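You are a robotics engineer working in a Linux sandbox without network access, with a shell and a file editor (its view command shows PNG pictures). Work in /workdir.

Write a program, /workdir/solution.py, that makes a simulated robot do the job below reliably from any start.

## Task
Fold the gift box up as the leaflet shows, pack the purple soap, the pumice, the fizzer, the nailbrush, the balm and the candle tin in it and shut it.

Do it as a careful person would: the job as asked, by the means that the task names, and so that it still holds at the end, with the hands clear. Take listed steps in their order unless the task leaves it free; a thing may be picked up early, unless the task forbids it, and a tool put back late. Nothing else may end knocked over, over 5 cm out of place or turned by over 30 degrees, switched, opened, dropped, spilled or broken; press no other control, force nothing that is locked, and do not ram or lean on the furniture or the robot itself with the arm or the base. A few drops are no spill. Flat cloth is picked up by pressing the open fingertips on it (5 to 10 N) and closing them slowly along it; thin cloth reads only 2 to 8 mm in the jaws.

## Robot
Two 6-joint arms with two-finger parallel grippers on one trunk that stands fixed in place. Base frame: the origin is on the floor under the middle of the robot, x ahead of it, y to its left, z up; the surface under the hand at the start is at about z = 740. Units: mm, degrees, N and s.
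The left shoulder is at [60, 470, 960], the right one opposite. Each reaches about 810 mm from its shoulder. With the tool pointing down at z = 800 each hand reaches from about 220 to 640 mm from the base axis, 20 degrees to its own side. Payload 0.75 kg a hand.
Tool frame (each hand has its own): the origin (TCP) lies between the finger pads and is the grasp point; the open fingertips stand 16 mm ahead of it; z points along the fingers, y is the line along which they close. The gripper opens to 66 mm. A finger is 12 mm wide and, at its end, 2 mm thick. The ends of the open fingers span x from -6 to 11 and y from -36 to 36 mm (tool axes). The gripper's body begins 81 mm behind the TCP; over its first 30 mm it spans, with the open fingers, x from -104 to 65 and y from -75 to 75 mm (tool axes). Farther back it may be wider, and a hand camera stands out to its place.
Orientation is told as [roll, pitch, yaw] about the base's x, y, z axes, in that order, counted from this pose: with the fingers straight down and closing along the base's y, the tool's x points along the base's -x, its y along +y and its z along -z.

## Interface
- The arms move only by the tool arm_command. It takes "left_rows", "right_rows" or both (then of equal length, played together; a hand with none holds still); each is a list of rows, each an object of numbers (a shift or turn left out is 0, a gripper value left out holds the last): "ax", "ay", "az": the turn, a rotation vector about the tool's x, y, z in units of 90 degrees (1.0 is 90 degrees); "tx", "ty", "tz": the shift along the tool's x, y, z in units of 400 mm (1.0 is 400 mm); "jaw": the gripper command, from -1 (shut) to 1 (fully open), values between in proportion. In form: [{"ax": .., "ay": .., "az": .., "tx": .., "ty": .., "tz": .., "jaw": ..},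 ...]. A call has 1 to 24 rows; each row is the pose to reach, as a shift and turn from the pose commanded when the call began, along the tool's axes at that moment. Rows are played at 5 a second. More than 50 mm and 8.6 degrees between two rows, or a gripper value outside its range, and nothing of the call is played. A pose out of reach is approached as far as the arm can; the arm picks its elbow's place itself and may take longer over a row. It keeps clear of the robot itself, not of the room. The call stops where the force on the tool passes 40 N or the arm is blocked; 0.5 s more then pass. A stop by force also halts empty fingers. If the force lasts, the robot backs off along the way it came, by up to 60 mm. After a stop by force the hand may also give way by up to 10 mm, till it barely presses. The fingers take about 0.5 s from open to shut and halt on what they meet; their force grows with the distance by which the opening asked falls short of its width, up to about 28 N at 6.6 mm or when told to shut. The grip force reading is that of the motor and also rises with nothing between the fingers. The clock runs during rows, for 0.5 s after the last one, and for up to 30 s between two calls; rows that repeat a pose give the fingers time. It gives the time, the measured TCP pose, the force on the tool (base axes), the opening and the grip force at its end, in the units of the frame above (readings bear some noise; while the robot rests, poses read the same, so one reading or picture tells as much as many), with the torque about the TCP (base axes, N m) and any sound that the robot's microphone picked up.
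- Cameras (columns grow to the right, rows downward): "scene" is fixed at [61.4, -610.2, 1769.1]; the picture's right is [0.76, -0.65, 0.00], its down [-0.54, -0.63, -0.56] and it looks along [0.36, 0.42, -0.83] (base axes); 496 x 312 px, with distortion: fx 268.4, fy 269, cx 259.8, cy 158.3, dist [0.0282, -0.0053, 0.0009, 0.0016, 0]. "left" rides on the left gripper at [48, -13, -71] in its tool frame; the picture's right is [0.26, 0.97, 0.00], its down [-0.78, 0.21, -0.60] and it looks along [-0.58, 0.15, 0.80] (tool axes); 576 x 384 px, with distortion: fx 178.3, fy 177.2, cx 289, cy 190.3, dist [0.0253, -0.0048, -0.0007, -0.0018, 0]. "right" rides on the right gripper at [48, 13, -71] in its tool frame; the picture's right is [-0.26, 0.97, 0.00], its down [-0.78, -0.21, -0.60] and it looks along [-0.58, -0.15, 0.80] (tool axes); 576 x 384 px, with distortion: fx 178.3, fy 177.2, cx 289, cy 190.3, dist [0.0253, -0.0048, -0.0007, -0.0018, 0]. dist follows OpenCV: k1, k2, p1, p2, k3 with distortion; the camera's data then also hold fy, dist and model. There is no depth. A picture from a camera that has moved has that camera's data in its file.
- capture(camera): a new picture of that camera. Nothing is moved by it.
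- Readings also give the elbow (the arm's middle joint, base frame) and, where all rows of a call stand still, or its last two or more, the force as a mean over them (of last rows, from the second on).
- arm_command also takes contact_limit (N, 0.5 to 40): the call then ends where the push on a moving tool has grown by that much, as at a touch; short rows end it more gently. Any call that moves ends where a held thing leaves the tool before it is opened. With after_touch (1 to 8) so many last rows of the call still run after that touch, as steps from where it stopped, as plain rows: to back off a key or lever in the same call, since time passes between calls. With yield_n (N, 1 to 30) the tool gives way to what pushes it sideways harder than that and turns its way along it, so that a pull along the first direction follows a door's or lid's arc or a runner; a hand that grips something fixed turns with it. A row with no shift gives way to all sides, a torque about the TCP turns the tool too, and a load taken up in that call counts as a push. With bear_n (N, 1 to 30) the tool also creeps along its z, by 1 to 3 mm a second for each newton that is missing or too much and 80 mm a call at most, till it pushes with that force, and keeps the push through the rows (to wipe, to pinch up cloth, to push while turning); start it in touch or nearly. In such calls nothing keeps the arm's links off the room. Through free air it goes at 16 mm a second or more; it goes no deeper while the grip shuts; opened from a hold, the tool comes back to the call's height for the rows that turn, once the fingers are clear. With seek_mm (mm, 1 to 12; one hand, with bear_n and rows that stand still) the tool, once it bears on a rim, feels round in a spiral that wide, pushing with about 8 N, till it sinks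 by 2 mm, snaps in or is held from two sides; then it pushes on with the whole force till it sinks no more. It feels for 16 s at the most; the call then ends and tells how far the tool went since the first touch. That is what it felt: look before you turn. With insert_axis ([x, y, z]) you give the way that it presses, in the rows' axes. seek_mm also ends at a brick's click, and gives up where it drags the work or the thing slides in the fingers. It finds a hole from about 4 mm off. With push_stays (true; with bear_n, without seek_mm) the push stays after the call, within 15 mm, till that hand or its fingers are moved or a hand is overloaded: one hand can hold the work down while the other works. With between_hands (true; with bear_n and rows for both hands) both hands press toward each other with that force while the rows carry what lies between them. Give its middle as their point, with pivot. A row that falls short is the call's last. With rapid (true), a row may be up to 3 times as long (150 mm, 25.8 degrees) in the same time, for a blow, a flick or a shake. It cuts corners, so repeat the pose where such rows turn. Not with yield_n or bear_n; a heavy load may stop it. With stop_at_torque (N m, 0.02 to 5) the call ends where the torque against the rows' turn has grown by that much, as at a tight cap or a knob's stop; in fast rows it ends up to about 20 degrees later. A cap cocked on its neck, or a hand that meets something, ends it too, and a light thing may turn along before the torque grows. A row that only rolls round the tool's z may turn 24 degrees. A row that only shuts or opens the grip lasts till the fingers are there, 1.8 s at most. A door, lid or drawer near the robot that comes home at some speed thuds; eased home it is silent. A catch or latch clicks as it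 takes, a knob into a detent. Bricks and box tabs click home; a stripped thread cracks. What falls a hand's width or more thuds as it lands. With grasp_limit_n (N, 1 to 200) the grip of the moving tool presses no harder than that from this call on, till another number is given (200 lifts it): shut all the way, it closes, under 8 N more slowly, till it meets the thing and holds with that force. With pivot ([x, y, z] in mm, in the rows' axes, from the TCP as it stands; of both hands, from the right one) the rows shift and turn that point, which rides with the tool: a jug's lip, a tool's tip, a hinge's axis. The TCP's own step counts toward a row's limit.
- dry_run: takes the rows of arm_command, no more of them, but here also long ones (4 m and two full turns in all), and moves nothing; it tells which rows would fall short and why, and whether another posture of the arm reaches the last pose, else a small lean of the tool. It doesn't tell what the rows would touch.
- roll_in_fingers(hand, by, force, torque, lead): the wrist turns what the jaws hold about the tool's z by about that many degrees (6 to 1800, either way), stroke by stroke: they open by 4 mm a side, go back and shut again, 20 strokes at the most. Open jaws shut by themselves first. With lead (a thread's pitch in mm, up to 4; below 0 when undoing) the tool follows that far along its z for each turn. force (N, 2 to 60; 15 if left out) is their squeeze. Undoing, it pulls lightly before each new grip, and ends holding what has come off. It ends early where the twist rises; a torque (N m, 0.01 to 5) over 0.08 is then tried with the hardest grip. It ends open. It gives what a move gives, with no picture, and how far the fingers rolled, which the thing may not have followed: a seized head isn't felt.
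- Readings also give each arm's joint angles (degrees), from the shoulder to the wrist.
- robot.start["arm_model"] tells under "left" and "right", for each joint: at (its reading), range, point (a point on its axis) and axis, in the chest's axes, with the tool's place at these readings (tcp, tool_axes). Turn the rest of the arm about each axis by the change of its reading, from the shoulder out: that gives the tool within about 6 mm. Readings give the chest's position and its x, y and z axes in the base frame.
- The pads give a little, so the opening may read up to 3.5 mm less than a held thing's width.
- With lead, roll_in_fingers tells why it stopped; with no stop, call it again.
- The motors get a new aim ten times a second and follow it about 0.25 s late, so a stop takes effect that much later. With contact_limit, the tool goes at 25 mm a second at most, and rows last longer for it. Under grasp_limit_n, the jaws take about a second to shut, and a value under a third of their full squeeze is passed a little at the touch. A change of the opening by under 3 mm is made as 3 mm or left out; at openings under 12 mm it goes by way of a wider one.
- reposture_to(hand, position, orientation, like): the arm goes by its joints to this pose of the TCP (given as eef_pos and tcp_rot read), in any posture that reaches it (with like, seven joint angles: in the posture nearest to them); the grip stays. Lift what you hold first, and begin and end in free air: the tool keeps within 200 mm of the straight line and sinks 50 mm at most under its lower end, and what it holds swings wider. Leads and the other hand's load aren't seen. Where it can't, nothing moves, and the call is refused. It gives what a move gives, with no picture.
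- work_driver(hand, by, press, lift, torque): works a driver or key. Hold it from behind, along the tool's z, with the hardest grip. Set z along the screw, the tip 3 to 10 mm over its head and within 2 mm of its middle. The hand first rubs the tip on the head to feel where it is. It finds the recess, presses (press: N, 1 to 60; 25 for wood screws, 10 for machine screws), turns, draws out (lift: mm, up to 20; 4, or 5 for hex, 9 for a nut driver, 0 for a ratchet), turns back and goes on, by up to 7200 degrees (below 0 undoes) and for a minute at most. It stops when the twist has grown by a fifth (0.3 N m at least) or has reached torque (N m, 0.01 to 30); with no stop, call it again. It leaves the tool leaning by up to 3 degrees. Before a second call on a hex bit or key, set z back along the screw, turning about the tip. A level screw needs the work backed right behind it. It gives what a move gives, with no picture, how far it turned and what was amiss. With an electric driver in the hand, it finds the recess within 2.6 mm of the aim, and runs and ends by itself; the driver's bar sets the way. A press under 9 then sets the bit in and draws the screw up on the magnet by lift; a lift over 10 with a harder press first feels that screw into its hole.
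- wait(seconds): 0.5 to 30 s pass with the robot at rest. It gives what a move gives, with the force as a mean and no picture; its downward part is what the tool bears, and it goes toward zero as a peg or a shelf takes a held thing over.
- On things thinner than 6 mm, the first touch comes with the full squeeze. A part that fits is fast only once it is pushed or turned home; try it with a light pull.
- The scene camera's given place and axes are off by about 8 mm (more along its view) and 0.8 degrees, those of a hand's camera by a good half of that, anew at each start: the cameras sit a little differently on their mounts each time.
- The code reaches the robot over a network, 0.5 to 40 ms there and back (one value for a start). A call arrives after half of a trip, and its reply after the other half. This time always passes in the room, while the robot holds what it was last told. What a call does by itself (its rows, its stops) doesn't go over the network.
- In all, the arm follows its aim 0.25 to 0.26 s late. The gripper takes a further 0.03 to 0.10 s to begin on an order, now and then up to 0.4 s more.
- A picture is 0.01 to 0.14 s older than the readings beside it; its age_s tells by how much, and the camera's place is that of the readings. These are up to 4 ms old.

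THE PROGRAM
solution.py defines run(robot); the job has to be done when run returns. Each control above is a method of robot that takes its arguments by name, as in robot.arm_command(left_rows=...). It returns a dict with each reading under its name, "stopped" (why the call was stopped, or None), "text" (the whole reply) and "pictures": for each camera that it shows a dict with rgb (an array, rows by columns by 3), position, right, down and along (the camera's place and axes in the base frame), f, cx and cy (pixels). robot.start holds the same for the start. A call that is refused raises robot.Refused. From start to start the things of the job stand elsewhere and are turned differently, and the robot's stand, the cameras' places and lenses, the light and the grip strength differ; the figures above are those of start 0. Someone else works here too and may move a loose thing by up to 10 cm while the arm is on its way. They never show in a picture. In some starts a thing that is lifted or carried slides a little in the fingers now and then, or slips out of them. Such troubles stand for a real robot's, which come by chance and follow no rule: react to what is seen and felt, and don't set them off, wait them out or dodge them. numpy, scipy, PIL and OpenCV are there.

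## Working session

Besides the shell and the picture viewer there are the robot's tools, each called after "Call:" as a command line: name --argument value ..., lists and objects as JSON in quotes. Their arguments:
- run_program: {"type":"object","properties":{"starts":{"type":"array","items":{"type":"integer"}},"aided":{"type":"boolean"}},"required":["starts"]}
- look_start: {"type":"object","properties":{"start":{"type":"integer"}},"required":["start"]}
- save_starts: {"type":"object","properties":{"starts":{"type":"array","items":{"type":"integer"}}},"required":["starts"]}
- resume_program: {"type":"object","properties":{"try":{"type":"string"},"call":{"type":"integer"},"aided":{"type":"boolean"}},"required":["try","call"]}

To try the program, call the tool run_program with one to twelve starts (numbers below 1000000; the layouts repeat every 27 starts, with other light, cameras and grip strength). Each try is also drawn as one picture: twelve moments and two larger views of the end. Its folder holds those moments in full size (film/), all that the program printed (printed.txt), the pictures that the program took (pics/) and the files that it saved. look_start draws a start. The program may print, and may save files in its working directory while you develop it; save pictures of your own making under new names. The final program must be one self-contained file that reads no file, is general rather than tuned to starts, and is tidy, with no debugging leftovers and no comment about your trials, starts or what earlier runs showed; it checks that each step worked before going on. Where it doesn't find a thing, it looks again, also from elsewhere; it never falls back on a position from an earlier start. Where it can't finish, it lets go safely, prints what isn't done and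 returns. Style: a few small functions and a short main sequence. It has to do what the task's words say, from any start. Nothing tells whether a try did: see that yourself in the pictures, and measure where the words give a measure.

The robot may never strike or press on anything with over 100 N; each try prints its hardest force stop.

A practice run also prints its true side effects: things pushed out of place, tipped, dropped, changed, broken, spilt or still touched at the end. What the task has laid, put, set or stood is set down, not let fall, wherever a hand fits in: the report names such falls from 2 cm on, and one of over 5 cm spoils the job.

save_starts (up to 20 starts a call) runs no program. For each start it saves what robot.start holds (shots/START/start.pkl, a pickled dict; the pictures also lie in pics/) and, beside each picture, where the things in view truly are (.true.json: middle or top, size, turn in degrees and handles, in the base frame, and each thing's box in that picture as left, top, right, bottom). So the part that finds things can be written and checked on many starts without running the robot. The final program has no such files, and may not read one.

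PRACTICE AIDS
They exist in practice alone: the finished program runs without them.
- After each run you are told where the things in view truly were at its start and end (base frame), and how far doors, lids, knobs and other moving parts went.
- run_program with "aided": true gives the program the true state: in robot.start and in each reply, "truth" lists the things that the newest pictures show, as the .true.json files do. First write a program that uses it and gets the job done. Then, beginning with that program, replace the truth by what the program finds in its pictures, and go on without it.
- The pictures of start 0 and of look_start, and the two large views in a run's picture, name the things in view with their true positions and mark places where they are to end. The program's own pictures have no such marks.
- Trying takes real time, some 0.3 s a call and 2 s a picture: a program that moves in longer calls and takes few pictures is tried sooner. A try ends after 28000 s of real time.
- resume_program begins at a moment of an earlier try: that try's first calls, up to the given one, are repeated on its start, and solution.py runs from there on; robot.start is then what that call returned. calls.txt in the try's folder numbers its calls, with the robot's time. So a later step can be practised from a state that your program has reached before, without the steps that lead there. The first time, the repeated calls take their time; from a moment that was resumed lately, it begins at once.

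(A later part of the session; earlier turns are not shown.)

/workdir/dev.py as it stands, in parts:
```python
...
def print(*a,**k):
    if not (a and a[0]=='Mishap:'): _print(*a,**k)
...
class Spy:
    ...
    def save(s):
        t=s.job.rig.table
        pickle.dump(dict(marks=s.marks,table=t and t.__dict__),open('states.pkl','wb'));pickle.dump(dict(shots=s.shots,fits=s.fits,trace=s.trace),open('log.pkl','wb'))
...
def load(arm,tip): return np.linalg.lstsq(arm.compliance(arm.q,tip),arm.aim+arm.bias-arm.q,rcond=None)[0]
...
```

```bash
cd /workdir && cat src/f_fold.py
```

```text
# ---------------------------------------------------------------- folding

TILTS, FLIPS = (-24, -12, 0, 12, 24), (1, -1)
SIDES, WINGS = ("side+", "side-"), ("wing+", "wing-")
PRISED = 13     # from this angle on, a finger gets behind a panel's edge


def on_arc(radius, angle, behind=CARD / 2):
    """In a crease's frame, a point just behind a panel that stands at this angle."""
    return ry(-angle) @ [radius, 0, -behind]


def across(box, name, point, along, lean, tilt, flip, tip, skew=0):
    """The pose of a hand set across a crease, with a fingertip at a point of the crease's frame."""
    crease = box.crease(name)
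    return tool_at(tf(crease, np.add(point, [0, along, 0])), straddling(heading(-crease[:3, 0]) + skew, lean, tilt, flip), tip)


def pinching(box, name, radius, along, tilt, flip, lead=0):
    """The pose of a hand that holds a panel by its faces; untilted, the fingers point at the crease."""
    F = box.crease(name) @ pose(ry(-box.angle[name]))
    R = F[:3, :3] @ ry(-lead) @ np.array([[0, 0, -1], [-1, 0, 0], [0, 1, 0]]) @ ry(tilt) @ rz(90 - 90 * flip)
    return tool_at(tf(F, (radius, along, 0)), R)


def behind(box, T, back=45, up=0):
    """A pose shifted toward the lid's end of the box, and up."""
    return pose(p=box.place[:3, :3] @ (0, back, up)) @ T


def awkward(way):
    return (way[0] / 20) ** 2 + 0.4 * abs(way[1])


def alongs(name):
    """Where along its crease a panel may be taken."""
    return (-60, -30, 0, 30, 60) if name.startswith("side") else (0,)


def hover(job, side, T, jaw):
    """Bring one hand over its work, with the other out of the way, and look."""
    job.rig.travel(jaw={side: jaw}, **{side: raised(T, 110)})
    job.rig.follow(side, [raised(T, 50)], 25)
    job.check(side)


def lever(job, *names):
    """Prise a flat panel, the handiest of these, off the table: one finger stands in its crease, the other lifts its edge."""
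    rig, box, trim = job.rig, job.box, 0

    def grip(name, lean, way):
        return across(box, name, (-6, 0, 0), way[0], lean + trim, *way[1:], fingertip(-way[2], reach_of(name) + 6))

    side, (name, way) = choose(rig, lambda side: [
        ([grip(name, -3, way), grip(name, 48, way), rig.arms[side].pressing(grip(name, 48, way), down(19))], awkward(way), OPEN, -35, (name, way))
        for name in names for way in itertools.product(alongs(name), TILTS, FLIPS)])
    arm, width = rig.arms[side], reach_of(name)
    tip = fingertip(-way[2], width + 6)
    job.expect([name], [20])
    hover(job, side, grip(name, 0, way), OPEN)
    for _ in range(5):
        level = rig.land(side, grip(name, -3.5, way), tip, 19, min(OPEN, width + 14))
        outward, before, lean = box.crease(name)[:3, 0], arm.now(), 0
        rig.follow(side, [(raised(grip(name, a, way), level), down(19)) for a in np.linspace(-3, -1, 5)], 12, tip, width - 14, 13)
        while lean < 48 and arm.width > width - 8 and arm.squeeze > 4:
            rig.follow(side, [(raised(grip(name, a, way), level), down(19) - 5 * outward) for a in lean + np.linspace(0, 12, 8)], 12, tip)
            lean += 12
        drift = (tf(arm.now(), fingertip()) - tf(before, fingertip())) @ outward
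        note("lever", name, side, way, "level %.1f lean %d w %.1f drift %.1f trim %.1f" % (level, lean, arm.width, drift, trim))
        bent = lean > 36 or (lean > 24 and arm.squeeze > 4)
        rig.follow(side, [raised(grip(name, lean, way), level + 4)], 12, tip)
        rig.follow(side, [raised(grip(name, lean + 2, way), level + h) for h in (8, 11, 13, 13, 13)], 12, tip, [arm.width, OPEN, OPEN], 200)
        rig.follow(side, [raised(grip(name, 0, way), level + 11)], 12, tip)
        rig.follow(side, [raised(grip(name, 0, way), 60)])
        if bent:
            return job.know({name: 19})
        trim += 1.5 * np.sign(drift) * (lean <= 12)
        job.check(side)


def fold_ways(box, name, places):
    """Ways to take a prised-up panel: where along it, the hand's tilt, which finger is behind, how deep."""
    depth = np.clip(reach_of(name) * np.sin(np.radians(box.angle[name])), 0, 22)
    return list(itertools.product(places, TILTS, FLIPS, [depth]))


def gripping(box, name, angle, way):
    """The upright hand that shuts on a panel at this angle, with the outer finger behind its edge."""
    width, (along, tilt, flip, depth) = reach_of(name), way
    gap = min(depth / np.tan(np.radians(angle)), width * np.cos(np.radians(angle)))
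    return across(box, name, on_arc(width, angle, 0) - [0, 0, depth], along, 0, tilt, flip, fingertip(flip, gap + CARD))


def gape(box, name):
    return OPEN if box.angle[name] < 65 else 34


def astride(box, name, way):
    """The upright, open hand with a panel between its fingers."""
    point = on_arc(reach_of(name), box.angle[name], 0) + [12, 0, -way[3]]
    return across(box, name, point, way[0], 0, *way[1:3], fingertip(way[2], gape(box, name)))


def leaning(box, name, lean, way, front=0):
    """The hand that holds a panel by its faces and leans it over, with the front wall raised so far."""
    point = on_arc(reach_of(name) - way[3], 90 + lean - np.clip(lean, 0, 6) - front, 0)
    return across(box.altered({"front": front}) if front else box, name, point, way[0], lean, *way[1:3], fingertip())


def must_pinch(job, side, name):
    if not 0.8 < job.rig.arms[side].width < 12:
        job.expect([name], *[[angle] for angle in range(-60 * ("ear" in name), 111, 22)])
        raise Trouble("the %s is not between the fingers" % name)


def stand_up(job, side, name, way):
    """Shut the fingers on a prised-up panel while rising, so that it stands up between them."""
    rig, box = job.rig, job.box
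    angle, tip, level = box.angle[name], fingertip(-way[2], OPEN), 0
    if angle < 25:
        level = rig.land(side, astride(box, name, way), tip, 0)
    else:
        rig.follow(side, [astride(box, name, way)])
    angles = np.degrees(np.arctan2(1, np.linspace(1 / np.tan(np.radians(angle)), 0, int(abs(90 - angle) / 8) + 3)))
    path = [raised(gripping(box, name, a, way), level + lift) for a, lift in zip(angles, np.linspace(1, 10, len(angles)))]
    rig.follow(side, path[:1] * 2 + path, tip=tip, jaw=[0], limit=22)
    rig.follow(side, path[-1:] * 2 + [raised(path[-1], -6)], limit=200)
    note("stand", name, side, way, "level %.1f w %.1f" % (level, rig.arms[side].width))
    must_pinch(job, side, name)
    return level


def fold(job, name):
    """Take a prised-up panel by its faces and lean it over, so that it springs back to nearly upright."""
    rig, box = job.rig, job.box
    side, way = choose(rig, lambda side: [([astride(box, name, way), leaning(box, name, 52, way)], awkward(way), OPEN, -20, way)
                                          for way in fold_ways(box, name, alongs(name))])
    job.expect([name], [48], [77])
    hover(job, side, astride(box, name, way), gape(box, name))
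    level = stand_up(job, side, name, way)
    rig.follow(side, [raised(leaning(box, name, a, way), level + 4 - a / 13) for a in np.linspace(0, 52, 6)])
    rig.wait(2)
    note("leant", name, "w %.1f" % rig.arms[side].width)
    must_pinch(job, side, name)
    rig.follow(side, [raised(leaning(box, name, a, way), level) for a in np.linspace(52, -5, 6)])
    rig.follow(side, [leaning(box, name, -5, way)] * 3 + [raised(leaning(box, name, -5, way), 55)], 25, jaw=[30])


def ironing(box, name, angle, way):
    """The shut, leaning hand that rests on a panel's edge with the back of a finger."""
    return across(box, name, on_arc(reach_of(name), angle), way[0], 48, *way[1:3], np.array([3.4, -8 * way[2], 2]))


def iron(job, name, end, press):
    """Press a standing panel far over by its edge: the push is nearly straight down, so the box stays put."""
    rig, box, start = job.rig, job.box, job.box.angle[name]
    side, way = choose(rig, lambda side: [([ironing(box, name, a, way) for a in (start, end)], awkward(way), 0, -10, way)
                                          for way in itertools.product(alongs(name), TILTS, FLIPS)])
    ears = [ear for ear in PANELS if PANELS[ear][0] == name]
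    job.expect([name] + ears, [88, -15, -15], [90, -33, -33], [112, -40, -40])
    rig.travel(jaw={side: 0}, **{side: raised(ironing(box, name, start, way), 60)})
    inward, tip = -box.crease(name)[:3, 0], np.array([3.4, -8 * way[2], 2])
    rig.follow(side, [raised(ironing(box, name, start, way), 6), (ironing(box, name, start, way), down(5) + inward)] + [
        (ironing(box, name, a, way), down(np.interp(a, [105, 135], [17, press])) + inward * np.interp(a, [100, 130], [5, 0]))
        for a in np.linspace(start, end, 14)], 12, tip)
    rig.wait(3)
    note("ironed", name, side, way, tf(inv(box.crease(name)) @ rig.arms[side].now(), tip))
    rig.follow(side, [ironing(box, name, a, way) for a in np.linspace(end, 90, 5)] + [raised(ironing(box, name, 90, way), 30)])


def carry(job, target):
    """Move the box along the table by a side wall, toward a place."""
    rig, box = job.rig, job.box

    def grips(name, way, share):
        return [leaning(box.altered(place=between(box.place, target, f)), name, 0, way) for f in np.linspace(0, share, 5)]

    side, (name, way, share) = choose(rig, lambda side: [
        ([astride(box, name, way)] + grips(name, way, share)[::2], awkward(way) + 90 * (1 - share), 40, 50, (name, way, share))
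        for name in SIDES if box.angle[name] > PRISED for way in fold_ways(box, name, alongs(name)) for share in (1, 0.5)])
    job.expect([name], [max(48, box.angle[name])])
    hover(job, side, astride(box, name, way), gape(box, name))
    level = stand_up(job, side, name, way)
    path = [raised(T, level) for T in grips(name, way, share)]
    rig.follow(side, [raised(T, 2) for T in path] + path[-1:])
    box.place = between(box.place, target, share)
    rig.follow(side, path[-1:] * 3, jaw=[gape(box, name)])
    rig.follow(side, [raised(path[-1], 50)], 25)


def slide(job, target):
    """Press the open fingertips on the middle of the flat blank and draw it along the table, toward a place."""
    rig, box = job.rig, job.box

    def stances(turn, tilt, share):
        places = [between(box.place, target, f) for f in np.linspace(0, share, 5)]
        return [tool_at(tf(place, (0, 55, CARD)), straddling(heading(place[:3, 0]) + turn, 0, tilt)) for place in places]

    side, (path, share) = choose(rig, lambda side: [
        (stances(*way), 0.4 * abs(way[1]) + 90 * (1 - way[2]), OPEN, 40, (stances(*way), way[2]))
        for way in itertools.product(range(0, 360, 30), TILTS, (1, 0.5))])
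    hover(job, side, path[0], OPEN)
    level = rig.land(side, path[0], fingertip(), 12)
    peek(job, side, "pressed")
    rig.follow(side, [(raised(T, level), down(12)) for T in path], 8)
    peek(job, side, "slid")
    box.place = between(box.place, target, share)
    let_go(job, side)


def take_places(job, options, spots, jaw, floor, press):
    """One hand comes to press the card down at one of the spots, the other over the start of its work."""
    rig, box = job.rig, job.box

    def holds(hand):
        return [([tool_at(box.point(*spot, CARD), R)], cost, 0, floor, (spot, R))
                for spot in spots for R, cost in natural_turns(hand, box.point(*spot, 0))]

    side, (start, way), (spot, R) = choose_pair(rig, options, holds)
    holder, hold = OTHER[side], tool_at(box.point(*spot, CARD / 2), R)
    lift = TABLE + 120 - min(tf(T, fingertip())[2] for T in (start, hold))
    rig.travel(jaw={side: jaw, holder: 0}, **{side: raised(start, lift), holder: raised(hold, lift)})
    job.check(holder)
    rig.move(**{side: rig.arms[side].line([raised(start, 50)], 25), holder: rig.arms[holder].line([raised(hold, 50)], 25)})
    rig.land(holder, tool_at(box.point(*spot, CARD / 2), R), fingertip(), press)
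    job.check(side)
    return side, way


def let_go(job, holder):
    job.rig.follow(holder, [job.rig.arms[holder].goal()])
    job.rig.rise()


def fold_ear(job, name):
    """Pinch an ear from above and twist it round while the other hand keeps the blank from turning."""
    rig, box, end = job.rig, job.box, 152
    wall, up = PANELS[name][0], np.sign(box.crease(name)[2, 1])

    def grip(angle, flip, stand=87):
        return pinching(box.altered({name: max(angle, -12), wall: stand}), name, 44, 6 * up, 90 * up, flip, 3 * (angle > 20))

    def options(hand):
        paths = {flip: [grip(a, flip) for a in np.linspace(box.angle[name], end, 6)] for flip in FLIPS}
        return [(poses, 0, 10, 60, (poses[0], flip)) for flip, poses in paths.items()]

    job.expect([name], [-60], [-30], [0], [40])
    side, flip = take_places(job, options, [(0, -117 if name.startswith("back") else 120)], 60, 60, 12)
    start = box.angle[name]
    rig.follow(side, [grip(start, flip, box.angle[wall])])
    rig.follow(side, [grip(start, flip, box.angle[wall])], jaw=0)
    must_pinch(job, side, name)
    rig.follow(side, [grip(a, flip) for a in np.linspace(start, end, 12)])
    rig.wait(4)
    note("ear", name, side, flip, start, "w %.1f" % rig.arms[side].width)
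    must_pinch(job, side, name)
    job.know({name: 89})
    rig.follow(side, [grip(a, flip) for a in np.linspace(end, 88, 6)])
    rig.follow(side, [grip(88, flip)], jaw=24)
    let_go(job, OTHER[side])


def scooping(box, angle, way):
    """The open hand, leaning outward, whose outer finger is behind the front wall."""
    lean = np.interp(angle, [15, 60], [-52, -60])
    return across(box, "front", on_arc(45, angle, 2), way[0], lean, *way[1:3], fingertip(way[2], OPEN))


def tucking(box, total, way):
    """The pose and the opening with one finger behind the front wall and one on the inner wall, rolled so far."""
    front, rim, radius, height = (np.interp(total, [140, 180, 230, 270], values) for values in (
        [83, 80, 83, 90], [0, 6, 25, 80], [32, 33, 33, 33], [37, 34, 26, 20]))
    inner = on_arc(51, front, 0) + on_arc(6.9, front + rim, 0) + on_arc(radius, total, 2)
    outer = on_arc(height, front, 2)
    width = np.linalg.norm(inner - outer) - 1
    return across(box, "front", outer, way[0], -heading((inner - outer)[::2] * [-1, 1]), *way[1:3], fingertip(way[2], width)), width


def rim_pressing(box, way, shift=0):
    """The shut hand that stands on the rim near one end, leaning off that end, with its tips' edges across the rim."""
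    end, tilt, swing, flip = way
    return tool_at(box.point(64 * end, -85 + shift, 56), rz(box.yaw() + swing) @ ry(tilt * end) @ DOWN @ rz(90 * flip))


def rim_ways(job, side):
    return [([behind(job.box, T, 170, 60), T, job.rig.arms[side].pressing(T, down(22))], 0.2 * abs(way[2]), 0, 0, way)
            for way in itertools.product(FLIPS, (30, 38), range(-40, 41, 20), FLIPS) for T in [rim_pressing(job.box, way)]]


def bearing_down(T):
    return [raised(T, 12), raised(T, 5), (T, down(6)), (T, down(22)), (T, down(22))]


def lift_front(job, side, way):
    """Bend the inner wall and lift the front wall by it, till that stays up far enough for a finger to get behind."""
    rig, box = job.rig, job.box
    level = stand_up(job, side, "inner", way)
    rig.follow(side, [(raised(leaning(box, "inner", a, way), level), down(4)) for a in np.linspace(0, 34, 4)])
    rig.wait(3)
    rig.follow(side, [raised(leaning(box, "inner", 34 - a / 9, way, a), level) for a in np.linspace(0, 62, 8)], 6)
    rig.wait(2)
    peek(job, side, "lifted")
    rig.follow(side, [raised(leaning(box, "inner", 5, way, 30), level)])
    rig.follow(side, [raised(leaning(box, "inner", 5, way, 30), level)] * 3, jaw=[OPEN])
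    peek(job, side, "let go")
    return level


def tuck_front(job, side, way, start, level):
    """Push the front wall upright with one finger, roll the inner wall down with the other, and squeeze the two."""
    rig, box = job.rig, job.box
    crease = box.crease("front")[:3, :3]
    rig.follow(side, [(raised(scooping(box, a, way), level), crease @ on_arc(0, a, -4.5 * (a > 20))) for a in np.linspace(start, 88, 12)], 8)
    peek(job, side, "scooped")
    if (tf(rig.arms[side].now(), fingertip()) - tf(rig.arms[side].goal(), fingertip())) @ crease[:, 0] > 4.5:
        raise Trouble("the front wall does not come upright")
    rig.follow(side, [(raised(tucking(box, 140, way)[0], level), crease @ [-3, 0, -2])] * 4, jaw=[OPEN, tucking(box, 140, way)[1]])
    for totals in np.split(np.linspace(144, 270, 20), 5):
        poses, widths = zip(*[tucking(box, t, way) for t in totals])
        force = crease @ [-np.interp(totals[-1], [190, 270], [2, 6]), 0, -3]
        rig.follow(side, [(raised(T, level), force) for T in poses], 5, jaw=[rig.arms[side].jaw, *widths])
        peek(job, side, "tuck %.0f" % totals[-1])
        if rig.arms[side].width > widths[-1] + 9:
            raise Trouble("the inner wall does not roll down")
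    rig.follow(side, [(raised(poses[-1], level), force)] * 6, jaw=[0])
    peek(job, side, "squeezed")


def lock_front(job, side, way):
    """While one hand eases its squeeze of the double wall, the other presses the rim flat, so that the tabs click in."""
    rig, box, presser = job.rig, job.box, OTHER[side]
    stay, hold = (rig.arms[side].goal(), down(6)), rig.arms[presser].goal()
    box.angle.update(front=90, rim=60, inner=120)
    rig.follow(side, [stay] * 2)
    rig.follow(presser, [hold, raised(hold, 25), behind(box, hold, 70, 100)], 25)
    rig.move(**{presser: rig.arms[presser].swing([rig.arms[presser].solve(behind(box, rim_pressing(box, way), 170, 60))])})
    for back in (90, 0):
        rig.follow(presser, [behind(box, rim_pressing(box, way), back, 25)], 25)
        job.belief.loosen(6, {})
        job.belief.fit(Picture(rig, presser))
    for shift in (0, 5, -5):
        T = rim_pressing(box, way, shift)
        rig.follow(presser, bearing_down(T))
        peek(job, presser, "on rim")
        for limit in (14, 8, 4):
            rig.follow(side, [stay] * 4, limit=limit)
        rig.follow(side, [stay] * 4, jaw=[13])
        peek(job, presser, "eased")
        if rig.clicks >= 2:
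            job.know({"front": 89, "rim": 88, "inner": 92})
            break
        rig.follow(side, [stay] * 4, jaw=[0], limit=200)
        rig.follow(presser, [raised(T, 12)])
    rig.follow(side, [stay[0]] * 4, jaw=[30 if rig.clicks >= 2 else OPEN])
    rig.follow(presser, [raised(T, 20), behind(box, T, 90, 40)], 20)


def roll_front(job):
    """Raise the front wall, unless it stands already, roll the inner wall down over the ears and lock it."""
    rig, box = job.rig, job.box
    flat, start = box.angle["front"] < 18, max(12, box.angle["front"] - 18)

    def poses(way):
        first = ([astride(box, "inner", way), leaning(box, "inner", 34, way), leaning(box, "inner", 27, way, 62)] if flat
                 else [scooping(box, start, way) @ pose(p=(0, 0, -45))])
        return first + [scooping(box, 25, way), tucking(box, 268, way)[0]]

    options = [(poses(way), 0.2 * abs(way[1]), 30, 10, (poses(way)[0], way)) for way in fold_ways(box, "inner", (-28, 28))]
    side, (first, way), press = choose_pair(
        rig, lambda hand: [(path[-1:], cost - room, 10, 10, result) for room, cost, path, _, result in ranked(rig, hand, options)],
        lambda hand: rim_ways(job, hand))
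    note("roll", side, way, press)
    job.expect(["front", "rim", "inner"], [0, 0, 50], [26, 3, 62], [50, 2, 65], [50, 30, 75], [89, 48, 112])
    take_places(job, lambda hand: [o for o in options if hand == side and o[4][1] == way], [(0, 35), (0, 55)], OPEN, 50, 20)
    if not flat:
        rig.follow(side, [first], 25)
    tuck_front(job, side, way, start, lift_front(job, side, way) if flat else 0)
    lock_front(job, side, press)


def seat_tabs(job):
    """Press the rim home once more: a back wall that is raised against its ears can lever the tabs up in their slots."""
    rig, box = job.rig, job.box
    side, way = choose(rig, lambda hand: rim_ways(job, hand))
    rig.travel(jaw={side: 0}, **{side: behind(box, rim_pressing(box, way), 50, 25)})
    job.check(side)
    T = rim_pressing(box, way)
    rig.follow(side, [raised(T, 20)], 25)
    rig.follow(side, bearing_down(T))
    rig.wait(1)
    peek(job, side, "seated")
    rig.follow(side, [raised(T, 20), behind(box, T, 90, 40)], 20)


def shutting(box, total, way):
    """The shut hand behind the lid, when back wall and lid together are folded so far."""
    swing, roll = way
    back = min(total, 90)
    along, under, lean = (np.interp(total, [17, 50, 90, 180], values) for values in (
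        [302, 293, 282, 272], [16, 6, 3, 2], [60, 62, 48, 22]))
    point = tf(box.altered({"back": back, "lid": total - back}).panel("lid"), (0, along, -under))
    return tool_at(point, rz(box.yaw() - 90 + swing) @ ry(-lean) @ DOWN @ rz(roll))


def shutting_ways(box, totals):
    return [([shutting(box, a, way) for a in totals], 0.2 * abs(way[0]), 0, 8, way)
            for way in itertools.product((-30, 0, 30), range(0, 360, 90))]


def raise_back(job):
    """Lift the lid by one of its wings, then push it upright from behind, which folds the back wall up."""
    rig, box = job.rig, job.box

    def grip(angle, way):
        name, tilt, flip = way
        back = np.sign(box.crease(name)[:3, 1] @ box.place[:3, 1])
        return pinching(box.altered({"back": angle, "lid": 0}), name, 24, -28 * back, tilt * back, flip)

    start = box.angle["back"]
    job.expect(["back"], [17], [40])
    side, way = take_places(job, lambda hand: [
        ([grip(a, way) for a in (start, 30, 60)], 0, 30, 10, (grip(start, way), way))
        for way in itertools.product(WINGS, (20, 32, 44), FLIPS)], [(0, -10), (-30, -10), (30, -10)], 30, 62, 16)
    arm = rig.arms[side]
    rig.follow(side, [grip(start, way)])
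    rig.follow(side, [grip(start, way)], jaw=0)
    must_pinch(job, side, way[0])
    rig.follow(side, [grip(a, way) for a in np.linspace(start, 60, 8)], 15)
    rig.wait(2)
    rig.follow(side, [grip(a, way) for a in np.linspace(60, 32, 4)], 15)
    rig.follow(side, [grip(32, way)] * 2 + [grip(32, way) @ pose(p=(0, 0, -110))], 25, jaw=[30])
    job.belief.loosen(3, {"back": 8, "lid": 1}, [{"back": a} for a in (0, 17, 30)])
    job.belief.fit(Picture(rig, side))
    start = box.angle["back"]
    if start < 10:
        raise Trouble("the lid did not stay up")
    _, way = choose(rig, lambda hand: shutting_ways(box, (start, 60, 94)) if hand == side else [])
    rig.move(jaw={side: 0}, **{side: arm.swing([arm.solve(behind(box, shutting(box, start, way), 45, 130))])})
    rig.follow(side, [behind(box, shutting(box, start, way))], 30)
    rig.follow(side, [shutting(box, a, way) for a in np.linspace(start, 94, 8)], 15)
    rig.wait(3)
    rig.follow(side, [shutting(box, a, way) for a in np.linspace(94, 38, 5)] + [behind(box, shutting(box, 38, way))], 20)
    let_go(job, OTHER[side])


def fronting(box, way, y, z):
    """The shut hand that points at the box from in front of it."""
    return across(box, "front", (-91.5 - y, 0, z - CARD / 2), way[0], -55, *way[1:3], fingertip())


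def shut_lid(job):
    """One hand pushes the lid over from behind; the other steadies the box, then bends the flap in behind the front wall."""
    rig, box = job.rig, job.box
    start = box.angle["back"] + box.angle["lid"]
    side, way, guide = choose_pair(
        rig, lambda hand: shutting_ways(box, (start, 90, 135, 168)),
        lambda hand: [([fronting(box, way, -84, 55), fronting(box, way, -72, 64)], awkward(way), 0, 15, way)
                      for way in itertools.product([0], TILTS, FLIPS)])
    helper, arm = OTHER[side], rig.arms[side]
    job.expect(["lid", "back"], [10, 50], [45, 55], [72, 85], [90, 90])
    rig.travel(jaw={side: 0, helper: 0}, **{side: behind(box, shutting(box, start, way)), helper: fronting(box, guide, -150, 120)})
    job.check(helper)
    rig.follow(helper, [fronting(box, guide, -84, 80), fronting(box, guide, -84, 63), (fronting(box, guide, -84, 55), down(12))])
    rig.follow(side, [shutting(box, a, way) for a in np.linspace(start, 140, 10)], 18)
    peek(job, helper, "140")
    rig.follow(helper, [fronting(box, guide, -84, 58), fronting(box, guide, -108, 80)])
    rig.follow(side, [shutting(box, a, way) for a in (150, 161)])
    peek(job, helper, "161")
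    rig.follow(helper, [fronting(box, guide, -66, 82)], 6)
    peek(job, helper, "flap in")
    rig.move(**{side: arm.line([shutting(box, 173, way)], 4), helper: rig.arms[helper].line([fronting(box, guide, -66, 65)], 2)})
    peek(job, helper, "173")
    note("lid short by %.1f" % arm.lag())
    rig.follow(helper, [fronting(box, guide, -125, 75)])
    if arm.lag() < 8:
        rig.follow(side, [shutting(box, 177, way)], 4)
    if arm.lag() < 8:
        rig.follow(side, [(shutting(box, 180, way), down(10))], 4)
        rig.wait(2)
        peek(job, helper, "pressed")
        note("lid short by %.1f" % arm.lag())
    rig.follow(side, [shutting(box, a, way) for a in (172, 160, 140)], 12)
    rig.follow(helper, [fronting(box, guide, -170, 120)], 25)
```

```bash
cd /workdir && ls runs | head -12; ls runs/001*/ runs/001*/pics runs/002*/pics runs/003*/pics 2>/dev/null | head -70; find . /tmp -maxdepth 3 -iname "*leaf*" 2>/dev/null | head; cat start0/pics/000_scene.json | head -30
```

```text
003_start9
004_start0
005_start0
005_start23
006_start0
006_start5
007_start0
008_start0
009_start0
010_start0
011_start0
012_start0
runs/003_start9/pics:
000_left.json
000_left.png
000_right.json
000_right.png
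000_scene.json
000_scene.png
{"position": [61.4, -610.2, 1769.1], "right": [0.76, -0.6499, 0.0], "down": [-0.5401, -0.6315, -0.5563], "along": [0.3616, 0.4228, -0.831], "f": 268.4, "cx": 259.8, "cy": 158.3, "fy": 269.0, "dist": [0.0282, -0.0053, 0.0009, 0.0016, 0], "model": "radial", "age_s": 0.038}
```

```bash
cd /workdir && ls runs | head -5; for d in $(ls runs | head -6); do echo $d $(ls runs/$d/pics | wc -l); done; ls pics | head; ls shots | head -40; ls /tmp/*.png 2>/dev/null | head -40; ls runs/097_start432/pics | head -24
```

```text
003_start9
004_start0
005_start0
005_start23
006_start0
003_start9 6
004_start0 20
005_start0 74
005_start23 74
006_start0 6
006_start5 6
0
1
10
11
12
13
14
15
16
17
18
19
2
20
21
22
23
24
25
26
27
28
3
4
5
6
7
8
9
000_left.json
000_left.png
000_right.json
000_right.png
000_scene.json
000_scene.png
006_left.json
006_left.png
007_right.json
007_right.png
010_left.json
010_left.png
011_right.json
011_right.png
014_left.json
014_left.png
015_right.json
015_right.png
019_left.json
019_left.png
020_right.json
020_right.png
023_left.json
023_left.png
```

```bash
cd /workdir && python3 - <<'E'
import glob,json,numpy as np
# hand-camera pictures that are nearest to, and face, the leaflet's stand
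best=[]
for f in glob.glob('runs/00[3-9]*/pics/*.json')+glob.glob('runs/01*/pics/*.json'):
    if 'true' in f or 'scene' in f: continue
    d=json.load(open(f))
    p=np.array(d['position']);a=np.array(d['along'])
    best.append((p[0]+300*a[0],f,p.round(),a.round(2)))
for b in sorted(best,key=lambda b:-b[0])[:10]: print(b)
E
ls runs/004_start0/pics runs/004_start0; cat runs/004_start0/printed.txt | head -20
```

```text
(np.float64(789.39), 'runs/004_start0/pics/004_left.json', array([521., 137., 937.]), array([ 0.89, -0.16, -0.42]))
(np.float64(694.1600000000001), 'runs/004_start0/pics/002_left.json', array([448., 101., 982.]), array([ 0.82,  0.01, -0.57]))
(np.float64(655.56), 'runs/012_start0/pics/025_left.json', array([451., 154., 779.]), array([ 0.68, -0.71, -0.18]))
(np.float64(655.53), 'runs/012_start0/pics/020_left.json', array([451., 154., 779.]), array([ 0.68, -0.71, -0.18]))
(np.float64(655.5), 'runs/012_start0/pics/018_left.json', array([451., 154., 779.]), array([ 0.68, -0.71, -0.18]))
(np.float64(654.0600000000001), 'runs/012_start0/pics/015_left.json', array([450., 152., 781.]), array([ 0.68, -0.71, -0.18]))
(np.float64(650.63), 'runs/012_start0/pics/013_left.json', array([448., 152., 779.]), array([ 0.68, -0.72, -0.18]))
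(np.float64(650.0799999999999), 'runs/012_start0/pics/011_left.json', array([448., 152., 779.]), array([ 0.67, -0.72, -0.18]))
(np.float64(649.8199999999999), 'runs/012_start0/pics/009_left.json', array([448., 152., 779.]), array([ 0.67, -0.72, -0.18]))
(np.float64(643.44), 'runs/012_start0/pics/030_left.json', array([445., 149., 865.]), array([ 0.66, -0.72, -0.2 ]))
runs/004_start0:
calls.txt
film
film.png
pics
printed.txt
solution.py

runs/004_start0/pics:
000_left.json
000_left.png
000_right.json
000_right.png
000_scene.json
000_scene.png
002_left.json
002_left.png
004_left.json
004_left.png
007_left.json
007_left.png
009_left.json
009_left.png
013_right.json
013_right.png
015_right.json
015_right.png
016_scene.json
016_scene.png
/workdir/runs/004_start0 ['.link', 'solution.py', 'printed.txt', 'pics'] 3.13.15 (main, Aug  5 2026, 12:25:43) [GCC 15.3.0] ['Refused', 'start']
dict_keys(['stopped', 'text', 'clock', 'left_eef_pos', 'left_tcp_rot', 'left_ft_force', 'left_torque', 'left_width', 'left_finger_force', 'left_joint angles', 'left_elbow', 'right_eef_pos', 'right_tcp_rot', 'right_ft_force', 'right_torque', 'right_width', 'right_finger_force', 'right_joint angles', 'right_elbow', 'chest position', 'chest axes', 'truth', 'pictures', 'arm_model'])
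left cmd [520. 100. 930.] err [-2.7  1.3  0.4] [0.2 1.1 0.3] [-6.5, 6.1, -0.5] None []
clock: 2.1
left_eef_pos: [517.3, 101.3, 930.4]
left_tcp_rot: [0.0, -18.9, -9.7]
left_ft_force: [-6.5, 6.1, -0.5]
left_torque: [0.09, 0.2, 0.06]
left_width: 66.0
left_finger_force: 0.2
left_joint angles: [42.2, 38.8, 0.0, 58.3, -10.8, 67.2, 35.2]
left_elbow: [234.0, 312.1, 1157.0]
right_eef_pos: [345.4, -691.6, 972.3]
right_tcp_rot: [0.8, 1.3, -0.1]
right_ft_force: [-0.5, -0.7, 0.3]
right_torque: [0.0, -0.01, 0.01]
right_width: 66.0
right_finger_force: 0.1
right_joint angles: [-37.7, 3.7, 0.0, 102.5, -0.2, 75.3, -37.6]
right_elbow: [122.1, -518.0, 1256.0]
```

```bash
cd /workdir && python3 - <<'E'
from PIL import Image
im=Image.open('runs/004_start0/pics/004_left.png'); print(im.size)
im.resize((1728,1152),Image.LANCZOS).save('v/leaflet.png')
E
```

```text
(576, 384)
```

View /workdir/v/leaflet.png

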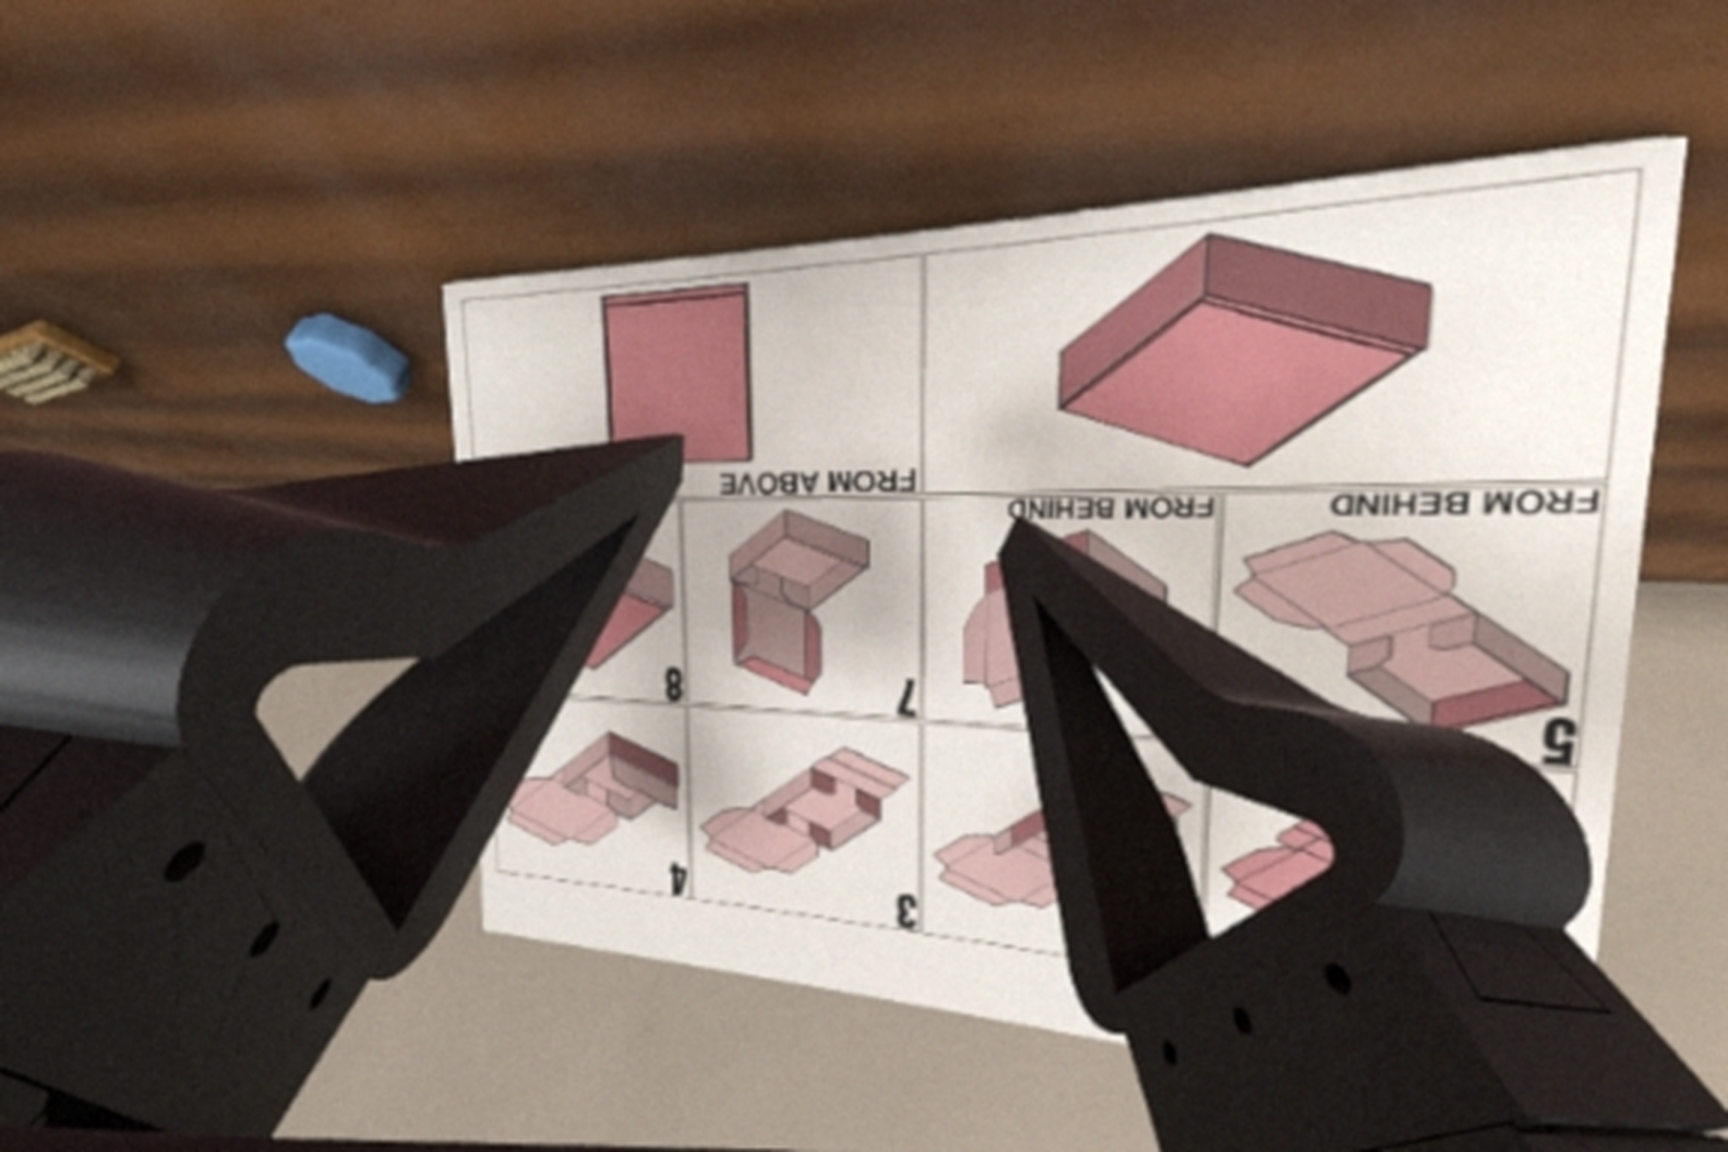

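```bash
cd /workdir && cat src/a_geometry.py | sed -n 20,90p; cat src/c_box.py; cat src/e_look.py
```

```text
def rx(a):
    c, s = np.cos(np.radians(a)), np.sin(np.radians(a))
    return np.array([[1, 0, 0], [0, c, -s], [0, s, c]])


def ry(a):
    c, s = np.cos(np.radians(a)), np.sin(np.radians(a))
    return np.array([[c, 0, s], [0, 1, 0], [-s, 0, c]])


def rz(a):
    c, s = np.cos(np.radians(a)), np.sin(np.radians(a))
    return np.array([[c, -s, 0], [s, c, 0], [0, 0, 1]])


def pose(R=np.eye(3), p=ZERO):
    T = np.eye(4)
    T[:3, :3], T[:3, 3] = R, p
    return T


def on_table(x, y, yaw):
    return pose(rz(yaw), (x, y, TABLE))


def inv(T):
    return pose(T[:3, :3].T, -T[:3, :3].T @ T[:3, 3])


def tf(T, points):
    return np.asarray(points, float) @ T[:3, :3].T + T[:3, 3]


def twist(x):
    return pose(Rotation.from_rotvec(x[3:6], degrees=True).as_matrix(), x[:3])


def untwist(T):
    return np.r_[T[:3, 3], Rotation.from_matrix(T[:3, :3]).as_rotvec(degrees=True)]


def between(A, B, f):
    return pose((A @ twist(untwist(inv(A) @ B) * f))[:3, :3], A[:3, 3] + (B[:3, 3] - A[:3, 3]) * f)


def raised(T, height):
    return pose(p=(0, 0, height)) @ T


def heading(v):
    return np.degrees(np.arctan2(v[1], v[0]))


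def wrapped(angle, period=360):
    return (angle + period / 2) % period - period / 2


def unit(v):
    return v / (np.linalg.norm(v, axis=-1, keepdims=True) + 1e-9)


def down(force):
    return np.array([0, 0, -float(force)])

# ---------------------------------------------------------------- the box

# Box frame: x across the blank, y toward the lid, z up; the origin is under the middle of the floor.
# A panel has a parent, the middle of its crease, the heading away from that crease, and its outline when flat.
CARD = 3.0


def both_halves(half):
    return half + [(-x, y) for x, y in half[::-1]]


PANELS = {
    "floor": (None, (0, 0), 0, both_halves([(86.5, -91.5), (86.5, 91.5)])),
    "front": ("floor", (0, -91.5), -90, both_halves([(89, -142.5), (86.5, -91.5)])),
    "rim": ("front", (0, -142.5), -90, both_halves([(84.6, -149.4), (84.6, -142.5)])),
    "inner": ("rim", (0, -149.4), -90, both_halves(
        [(31, -199.3), (32, -202.3), (65, -202.3), (66, -199.3), (83, -199.3), (84.6, -149.4)])),
    "back": ("floor", (0, 91.5), 90, both_halves([(86.5, 91.5), (88, 142.5)])),
    "lid": ("back", (0, 142.5), 90, both_halves([(82, 142.5), (82, 315.6)])),
    "flap": ("lid", (0, 315.6), 90, both_halves([(77, 315.6), (66, 358)])),
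}
for mark, s in (("+", 1), ("-", -1)):
    WING = [(82, 148.5), (100, 155.5), (110, 167), (118, 180), (124.5, 195), (124.5, 293), (82, 310)]
    EAR = [(90, 88.3), (135.7, 88.3), (135.7, 128), (127, 146.3), (90, 146.3)]
    PANELS["side" + mark] = ("floor", (86.5 * s, 0), 90 - 90 * s,
                             [(x * s, y) for x, y in [(86.5, -88.3), (137.7, -88.3), (137.7, 88.3), (86.5, 88.3)]])
    PANELS["wing" + mark] = ("lid", (82 * s, 245), 90 - 90 * s, [(x * s, y) for x, y in WING])
    PANELS["back ear" + mark] = ("side" + mark, (113 * s, 88.3), 90, [(x * s, y) for x, y in EAR])
    PANELS["front ear" + mark] = ("side" + mark, (113 * s, -88.3), -90, [(x * s, -y) for x, y in EAR])


def flat_crease(name):
    """A frame on the crease of the flat blank, with x away from the crease."""
    return pose(rz(PANELS[name][2]), (*PANELS[name][1], CARD / 2))


def reach_of(name):
    """How far the middle of a panel's edge is from its crease."""
    return tf(inv(flat_crease(name)), [(x, y, 0) for x, y in PANELS[name][3]])[:, 0].max() - 3 * (name == "inner")


class Box:
    """Where the box lies and how far each crease is bent."""

    def __init__(self, place):
        self.place = place
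        self.angle = dict.fromkeys(PANELS, 0.0)

    def altered(self, angles=(), place=None):
        other = Box(self.place if place is None else place)
        other.angle = {**self.angle, **dict(angles)}
        return other

    def panel(self, name):
        """Carries a point of the flat blank to where it is now."""
        if name == "floor":
            return self.place
        return self.crease(name) @ pose(ry(-self.angle[name])) @ inv(flat_crease(name))

    def crease(self, name):
        return self.panel(PANELS[name][0]) @ flat_crease(name)

    def corners(self):
        return [tf(self.panel(name), [(x, y, CARD / 2) for x, y in PANELS[name][3]]) for name in PANELS]

    def point(self, x, y, z):
        return tf(self.place, (x, y, z))

    def yaw(self):
        return heading(self.place[:3, 0])


# ---------------------------------------------------------------- looking

# A view: the spot looked at (its y toward the hand's own side), the hand's tilt, swing and roll, and its distance.
WIDE_VIEWS = [((400, 250), 0, 0, 55, 230), ((260, 400), 0, 0, 0, 230), ((450, 420), 0, 0, -5, 230),
              ((620, 300), 25, 0, 10, 245), ((350, 520), 0, 0, 120, 230), ((620, 200), 25, 0, 165, 230)]
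LOW_VIEWS = [((300, 130), 0, 0, -35, 150), ((400, 70), 25, -20, 60, 230), ((420, 170), 25, 50, 10, 170), ((400, 170), 10, 0, 130, 170)]


def viewing(side, spot, tilt, swing, roll, distance):
    s = -SIGN[side]
    point = np.array([spot[0], spot[1] * s, TABLE])
    R = rz(heading(point - shoulder(side)) + swing * s) @ ry(-tilt) @ DOWN @ rz(roll * s)
    return pose(R, point - distance * R[:, 2])


class Job:
    """The robot, and all that it knows of the box and the things."""

    def __init__(self, robot):
        self.rig, self.box = Rig(robot), Box(on_table(0, 0, 0))
        self.belief = Belief(self.rig, self.box)
        self.items, self.halves, self.laid = {}, {}, set()
        self.creases, self.guesses, self.wary = [], [{}], True

    def pictures(self, views):
        """Take both hands from view to view, for as long as pictures are wanted."""
        for view in views:
            self.rig.travel(jaw=dict.fromkeys(SIGN, OPEN), **{side: viewing(side, *view) for side in SIGN})
            self.rig.wait(0.5)
            for side in SIGN:
                yield Picture(self.rig, side)

    def look_about(self, views):
        """Pictures from where the hands have worked, then from these views and, if the box is low, from above it."""
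        low = LOW_VIEWS if self.rig.ceiling < 130 else []
        yield from [Picture(self.rig, side) for side, arm in self.rig.arms.items() if abs(arm.aim[:3] - PARKED).max() > 1]
        yield from self.pictures(low[:1] + views + low[1:])

    def look_over(self, points):
        """Pictures of spots on the table from clear above them, by each hand that gets there, in two postures."""
        rig = self.rig
        for point, side in itertools.product(points, SIGN):
            views = [([view], cost, OPEN, 0, view) for R, cost in natural_turns(side, point)
                     for view in [tool_at(point + rig.ceiling * R[:, 2] / R[2, 2], R)]]
            for *_, view in ranked(rig, side, views)[:8:7]:
                rig.travel(jaw={side: OPEN}, **{side: view})
                rig.wait(0.5)
                yield Picture(rig, side)

    def survey(self):
        """Learn how the cameras sit from the hands' own fingers; then find the box, the leaflet and the things."""
        for picture in self.pictures(WIDE_VIEWS[2:0:-1]):
            self.belief.fit(picture, fingers=True)
        pictures = list(self.pictures(WIDE_VIEWS[1:] + WIDE_VIEWS[:1] + LOW_VIEWS))
        self.locate_box(pictures[::-1], [])
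        card = tf(self.box.place, solid(-75, 75, -180, 340, CARD, CARD))
        for arm in self.rig.arms.values():
            plans = [picture.plan(picture.rgb, card) for picture in pictures if picture.arm is arm]
            arm.card_hue = np.median(np.concatenate([hue_of(rgb[clear > 0.9]) for rgb, clear in plans]), 0)
        self.rig.table = Table(pictures, self.box)
        for name in ITEMS:
            self.spot(name, pictures)

    def locate_box(self, pictures, places):
        """Look for the box round these places, and then wherever the pink card lies."""
        before = self.box.place
        for place in places + [find_box(pictures, self.box)]:
            self.box.place = place
            self.belief.loosen(25, {}, self.guesses)
            if sum(self.belief.fit(picture) for picture in pictures) > 1:
                return
        self.box.place = before
        raise Trouble("the box is not to be seen")

    def expect(self, creases, *outcomes):
        """Note which creases the next moves work on, and how they may come out besides as they are."""
        self.creases, self.guesses = creases, [{}] + [dict(zip(creases, angles)) for angles in outcomes]

    def know(self, angles):
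        """Note creases whose angles are known from what the fingers felt."""
        self.box.angle.update(angles)
        self.expect([])

    def check(self, side):
        """Look once more from close by; a box that is not where it was calls for a new plan."""
        self.belief.loosen(4, dict.fromkeys(self.creases[:1], 2))
        self.belief.fit(Picture(self.rig, side))
        if self.belief.baffled and self.wary:
            self.wary = False
            raise Trouble("the box does not lie as it did")

    def review(self):
        """Look at the box after work on it until all is sure: from where the hands are, then from elsewhere."""
        self.rig.rise()
        bent = {name: 2 for name in NAMES if abs(self.box.angle[name]) > 5}
        self.belief.loosen(14, {**bent, **dict.fromkeys(self.creases, 9)}, self.guesses)
        pictures, seen = [], False
        for picture in self.look_about(WIDE_VIEWS[:2]):
            pictures.append(picture)
            seen |= self.belief.fit(picture)
            if seen and self.belief.is_sure(self.creases[:1]):
                break
        if not seen:
            self.guesses.append({"back": 0, "lid": 0})
            self.locate_box(pictures[::-1], [self.box.place])
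        self.rig.ceiling = max(110, max(corners[:, 2].max() for corners in self.box.corners()) - TABLE + 40)
        self.expect([])

    def spot(self, name, pictures, least=0.55):
        """Note where a thing shows best, looking no further once it shows clearly; tells how well it shows, if at all."""
        others, best = [place[:2, 3] for other, place in self.items.items() if other != name], least
        for picture in pictures:
            for item in [ITEMS[name], *TUMBLED.get(name, [])]:
                score, place = find_item(picture, item, self.rig.table)
                note("spot", name, score, place)
                if score > best and all(np.linalg.norm(place[:2, 3] - other) > 20 for other in others):
                    best, self.items[name] = score, place
            if best > 0.76:
                break
        return best * (best > least)

    def seek(self, name):
        """Look for a thing from afar; then from close by, where something like it showed and round the box."""
        self.items.pop(name, None)
        self.rig.rise()
        if self.spot(name, self.look_about(WIDE_VIEWS[1:] + WIDE_VIEWS[:1]), 0.25) > 0.55:
            return
        hint = [self.items.pop(name)[:3, 3]] if name in self.items else []
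        if not self.spot(name, self.look_over(hint + list(self.box.place[:3, 3] + disc(280)[::6])), 0.45):
            raise Trouble("the %s is not to be seen" % name)
```

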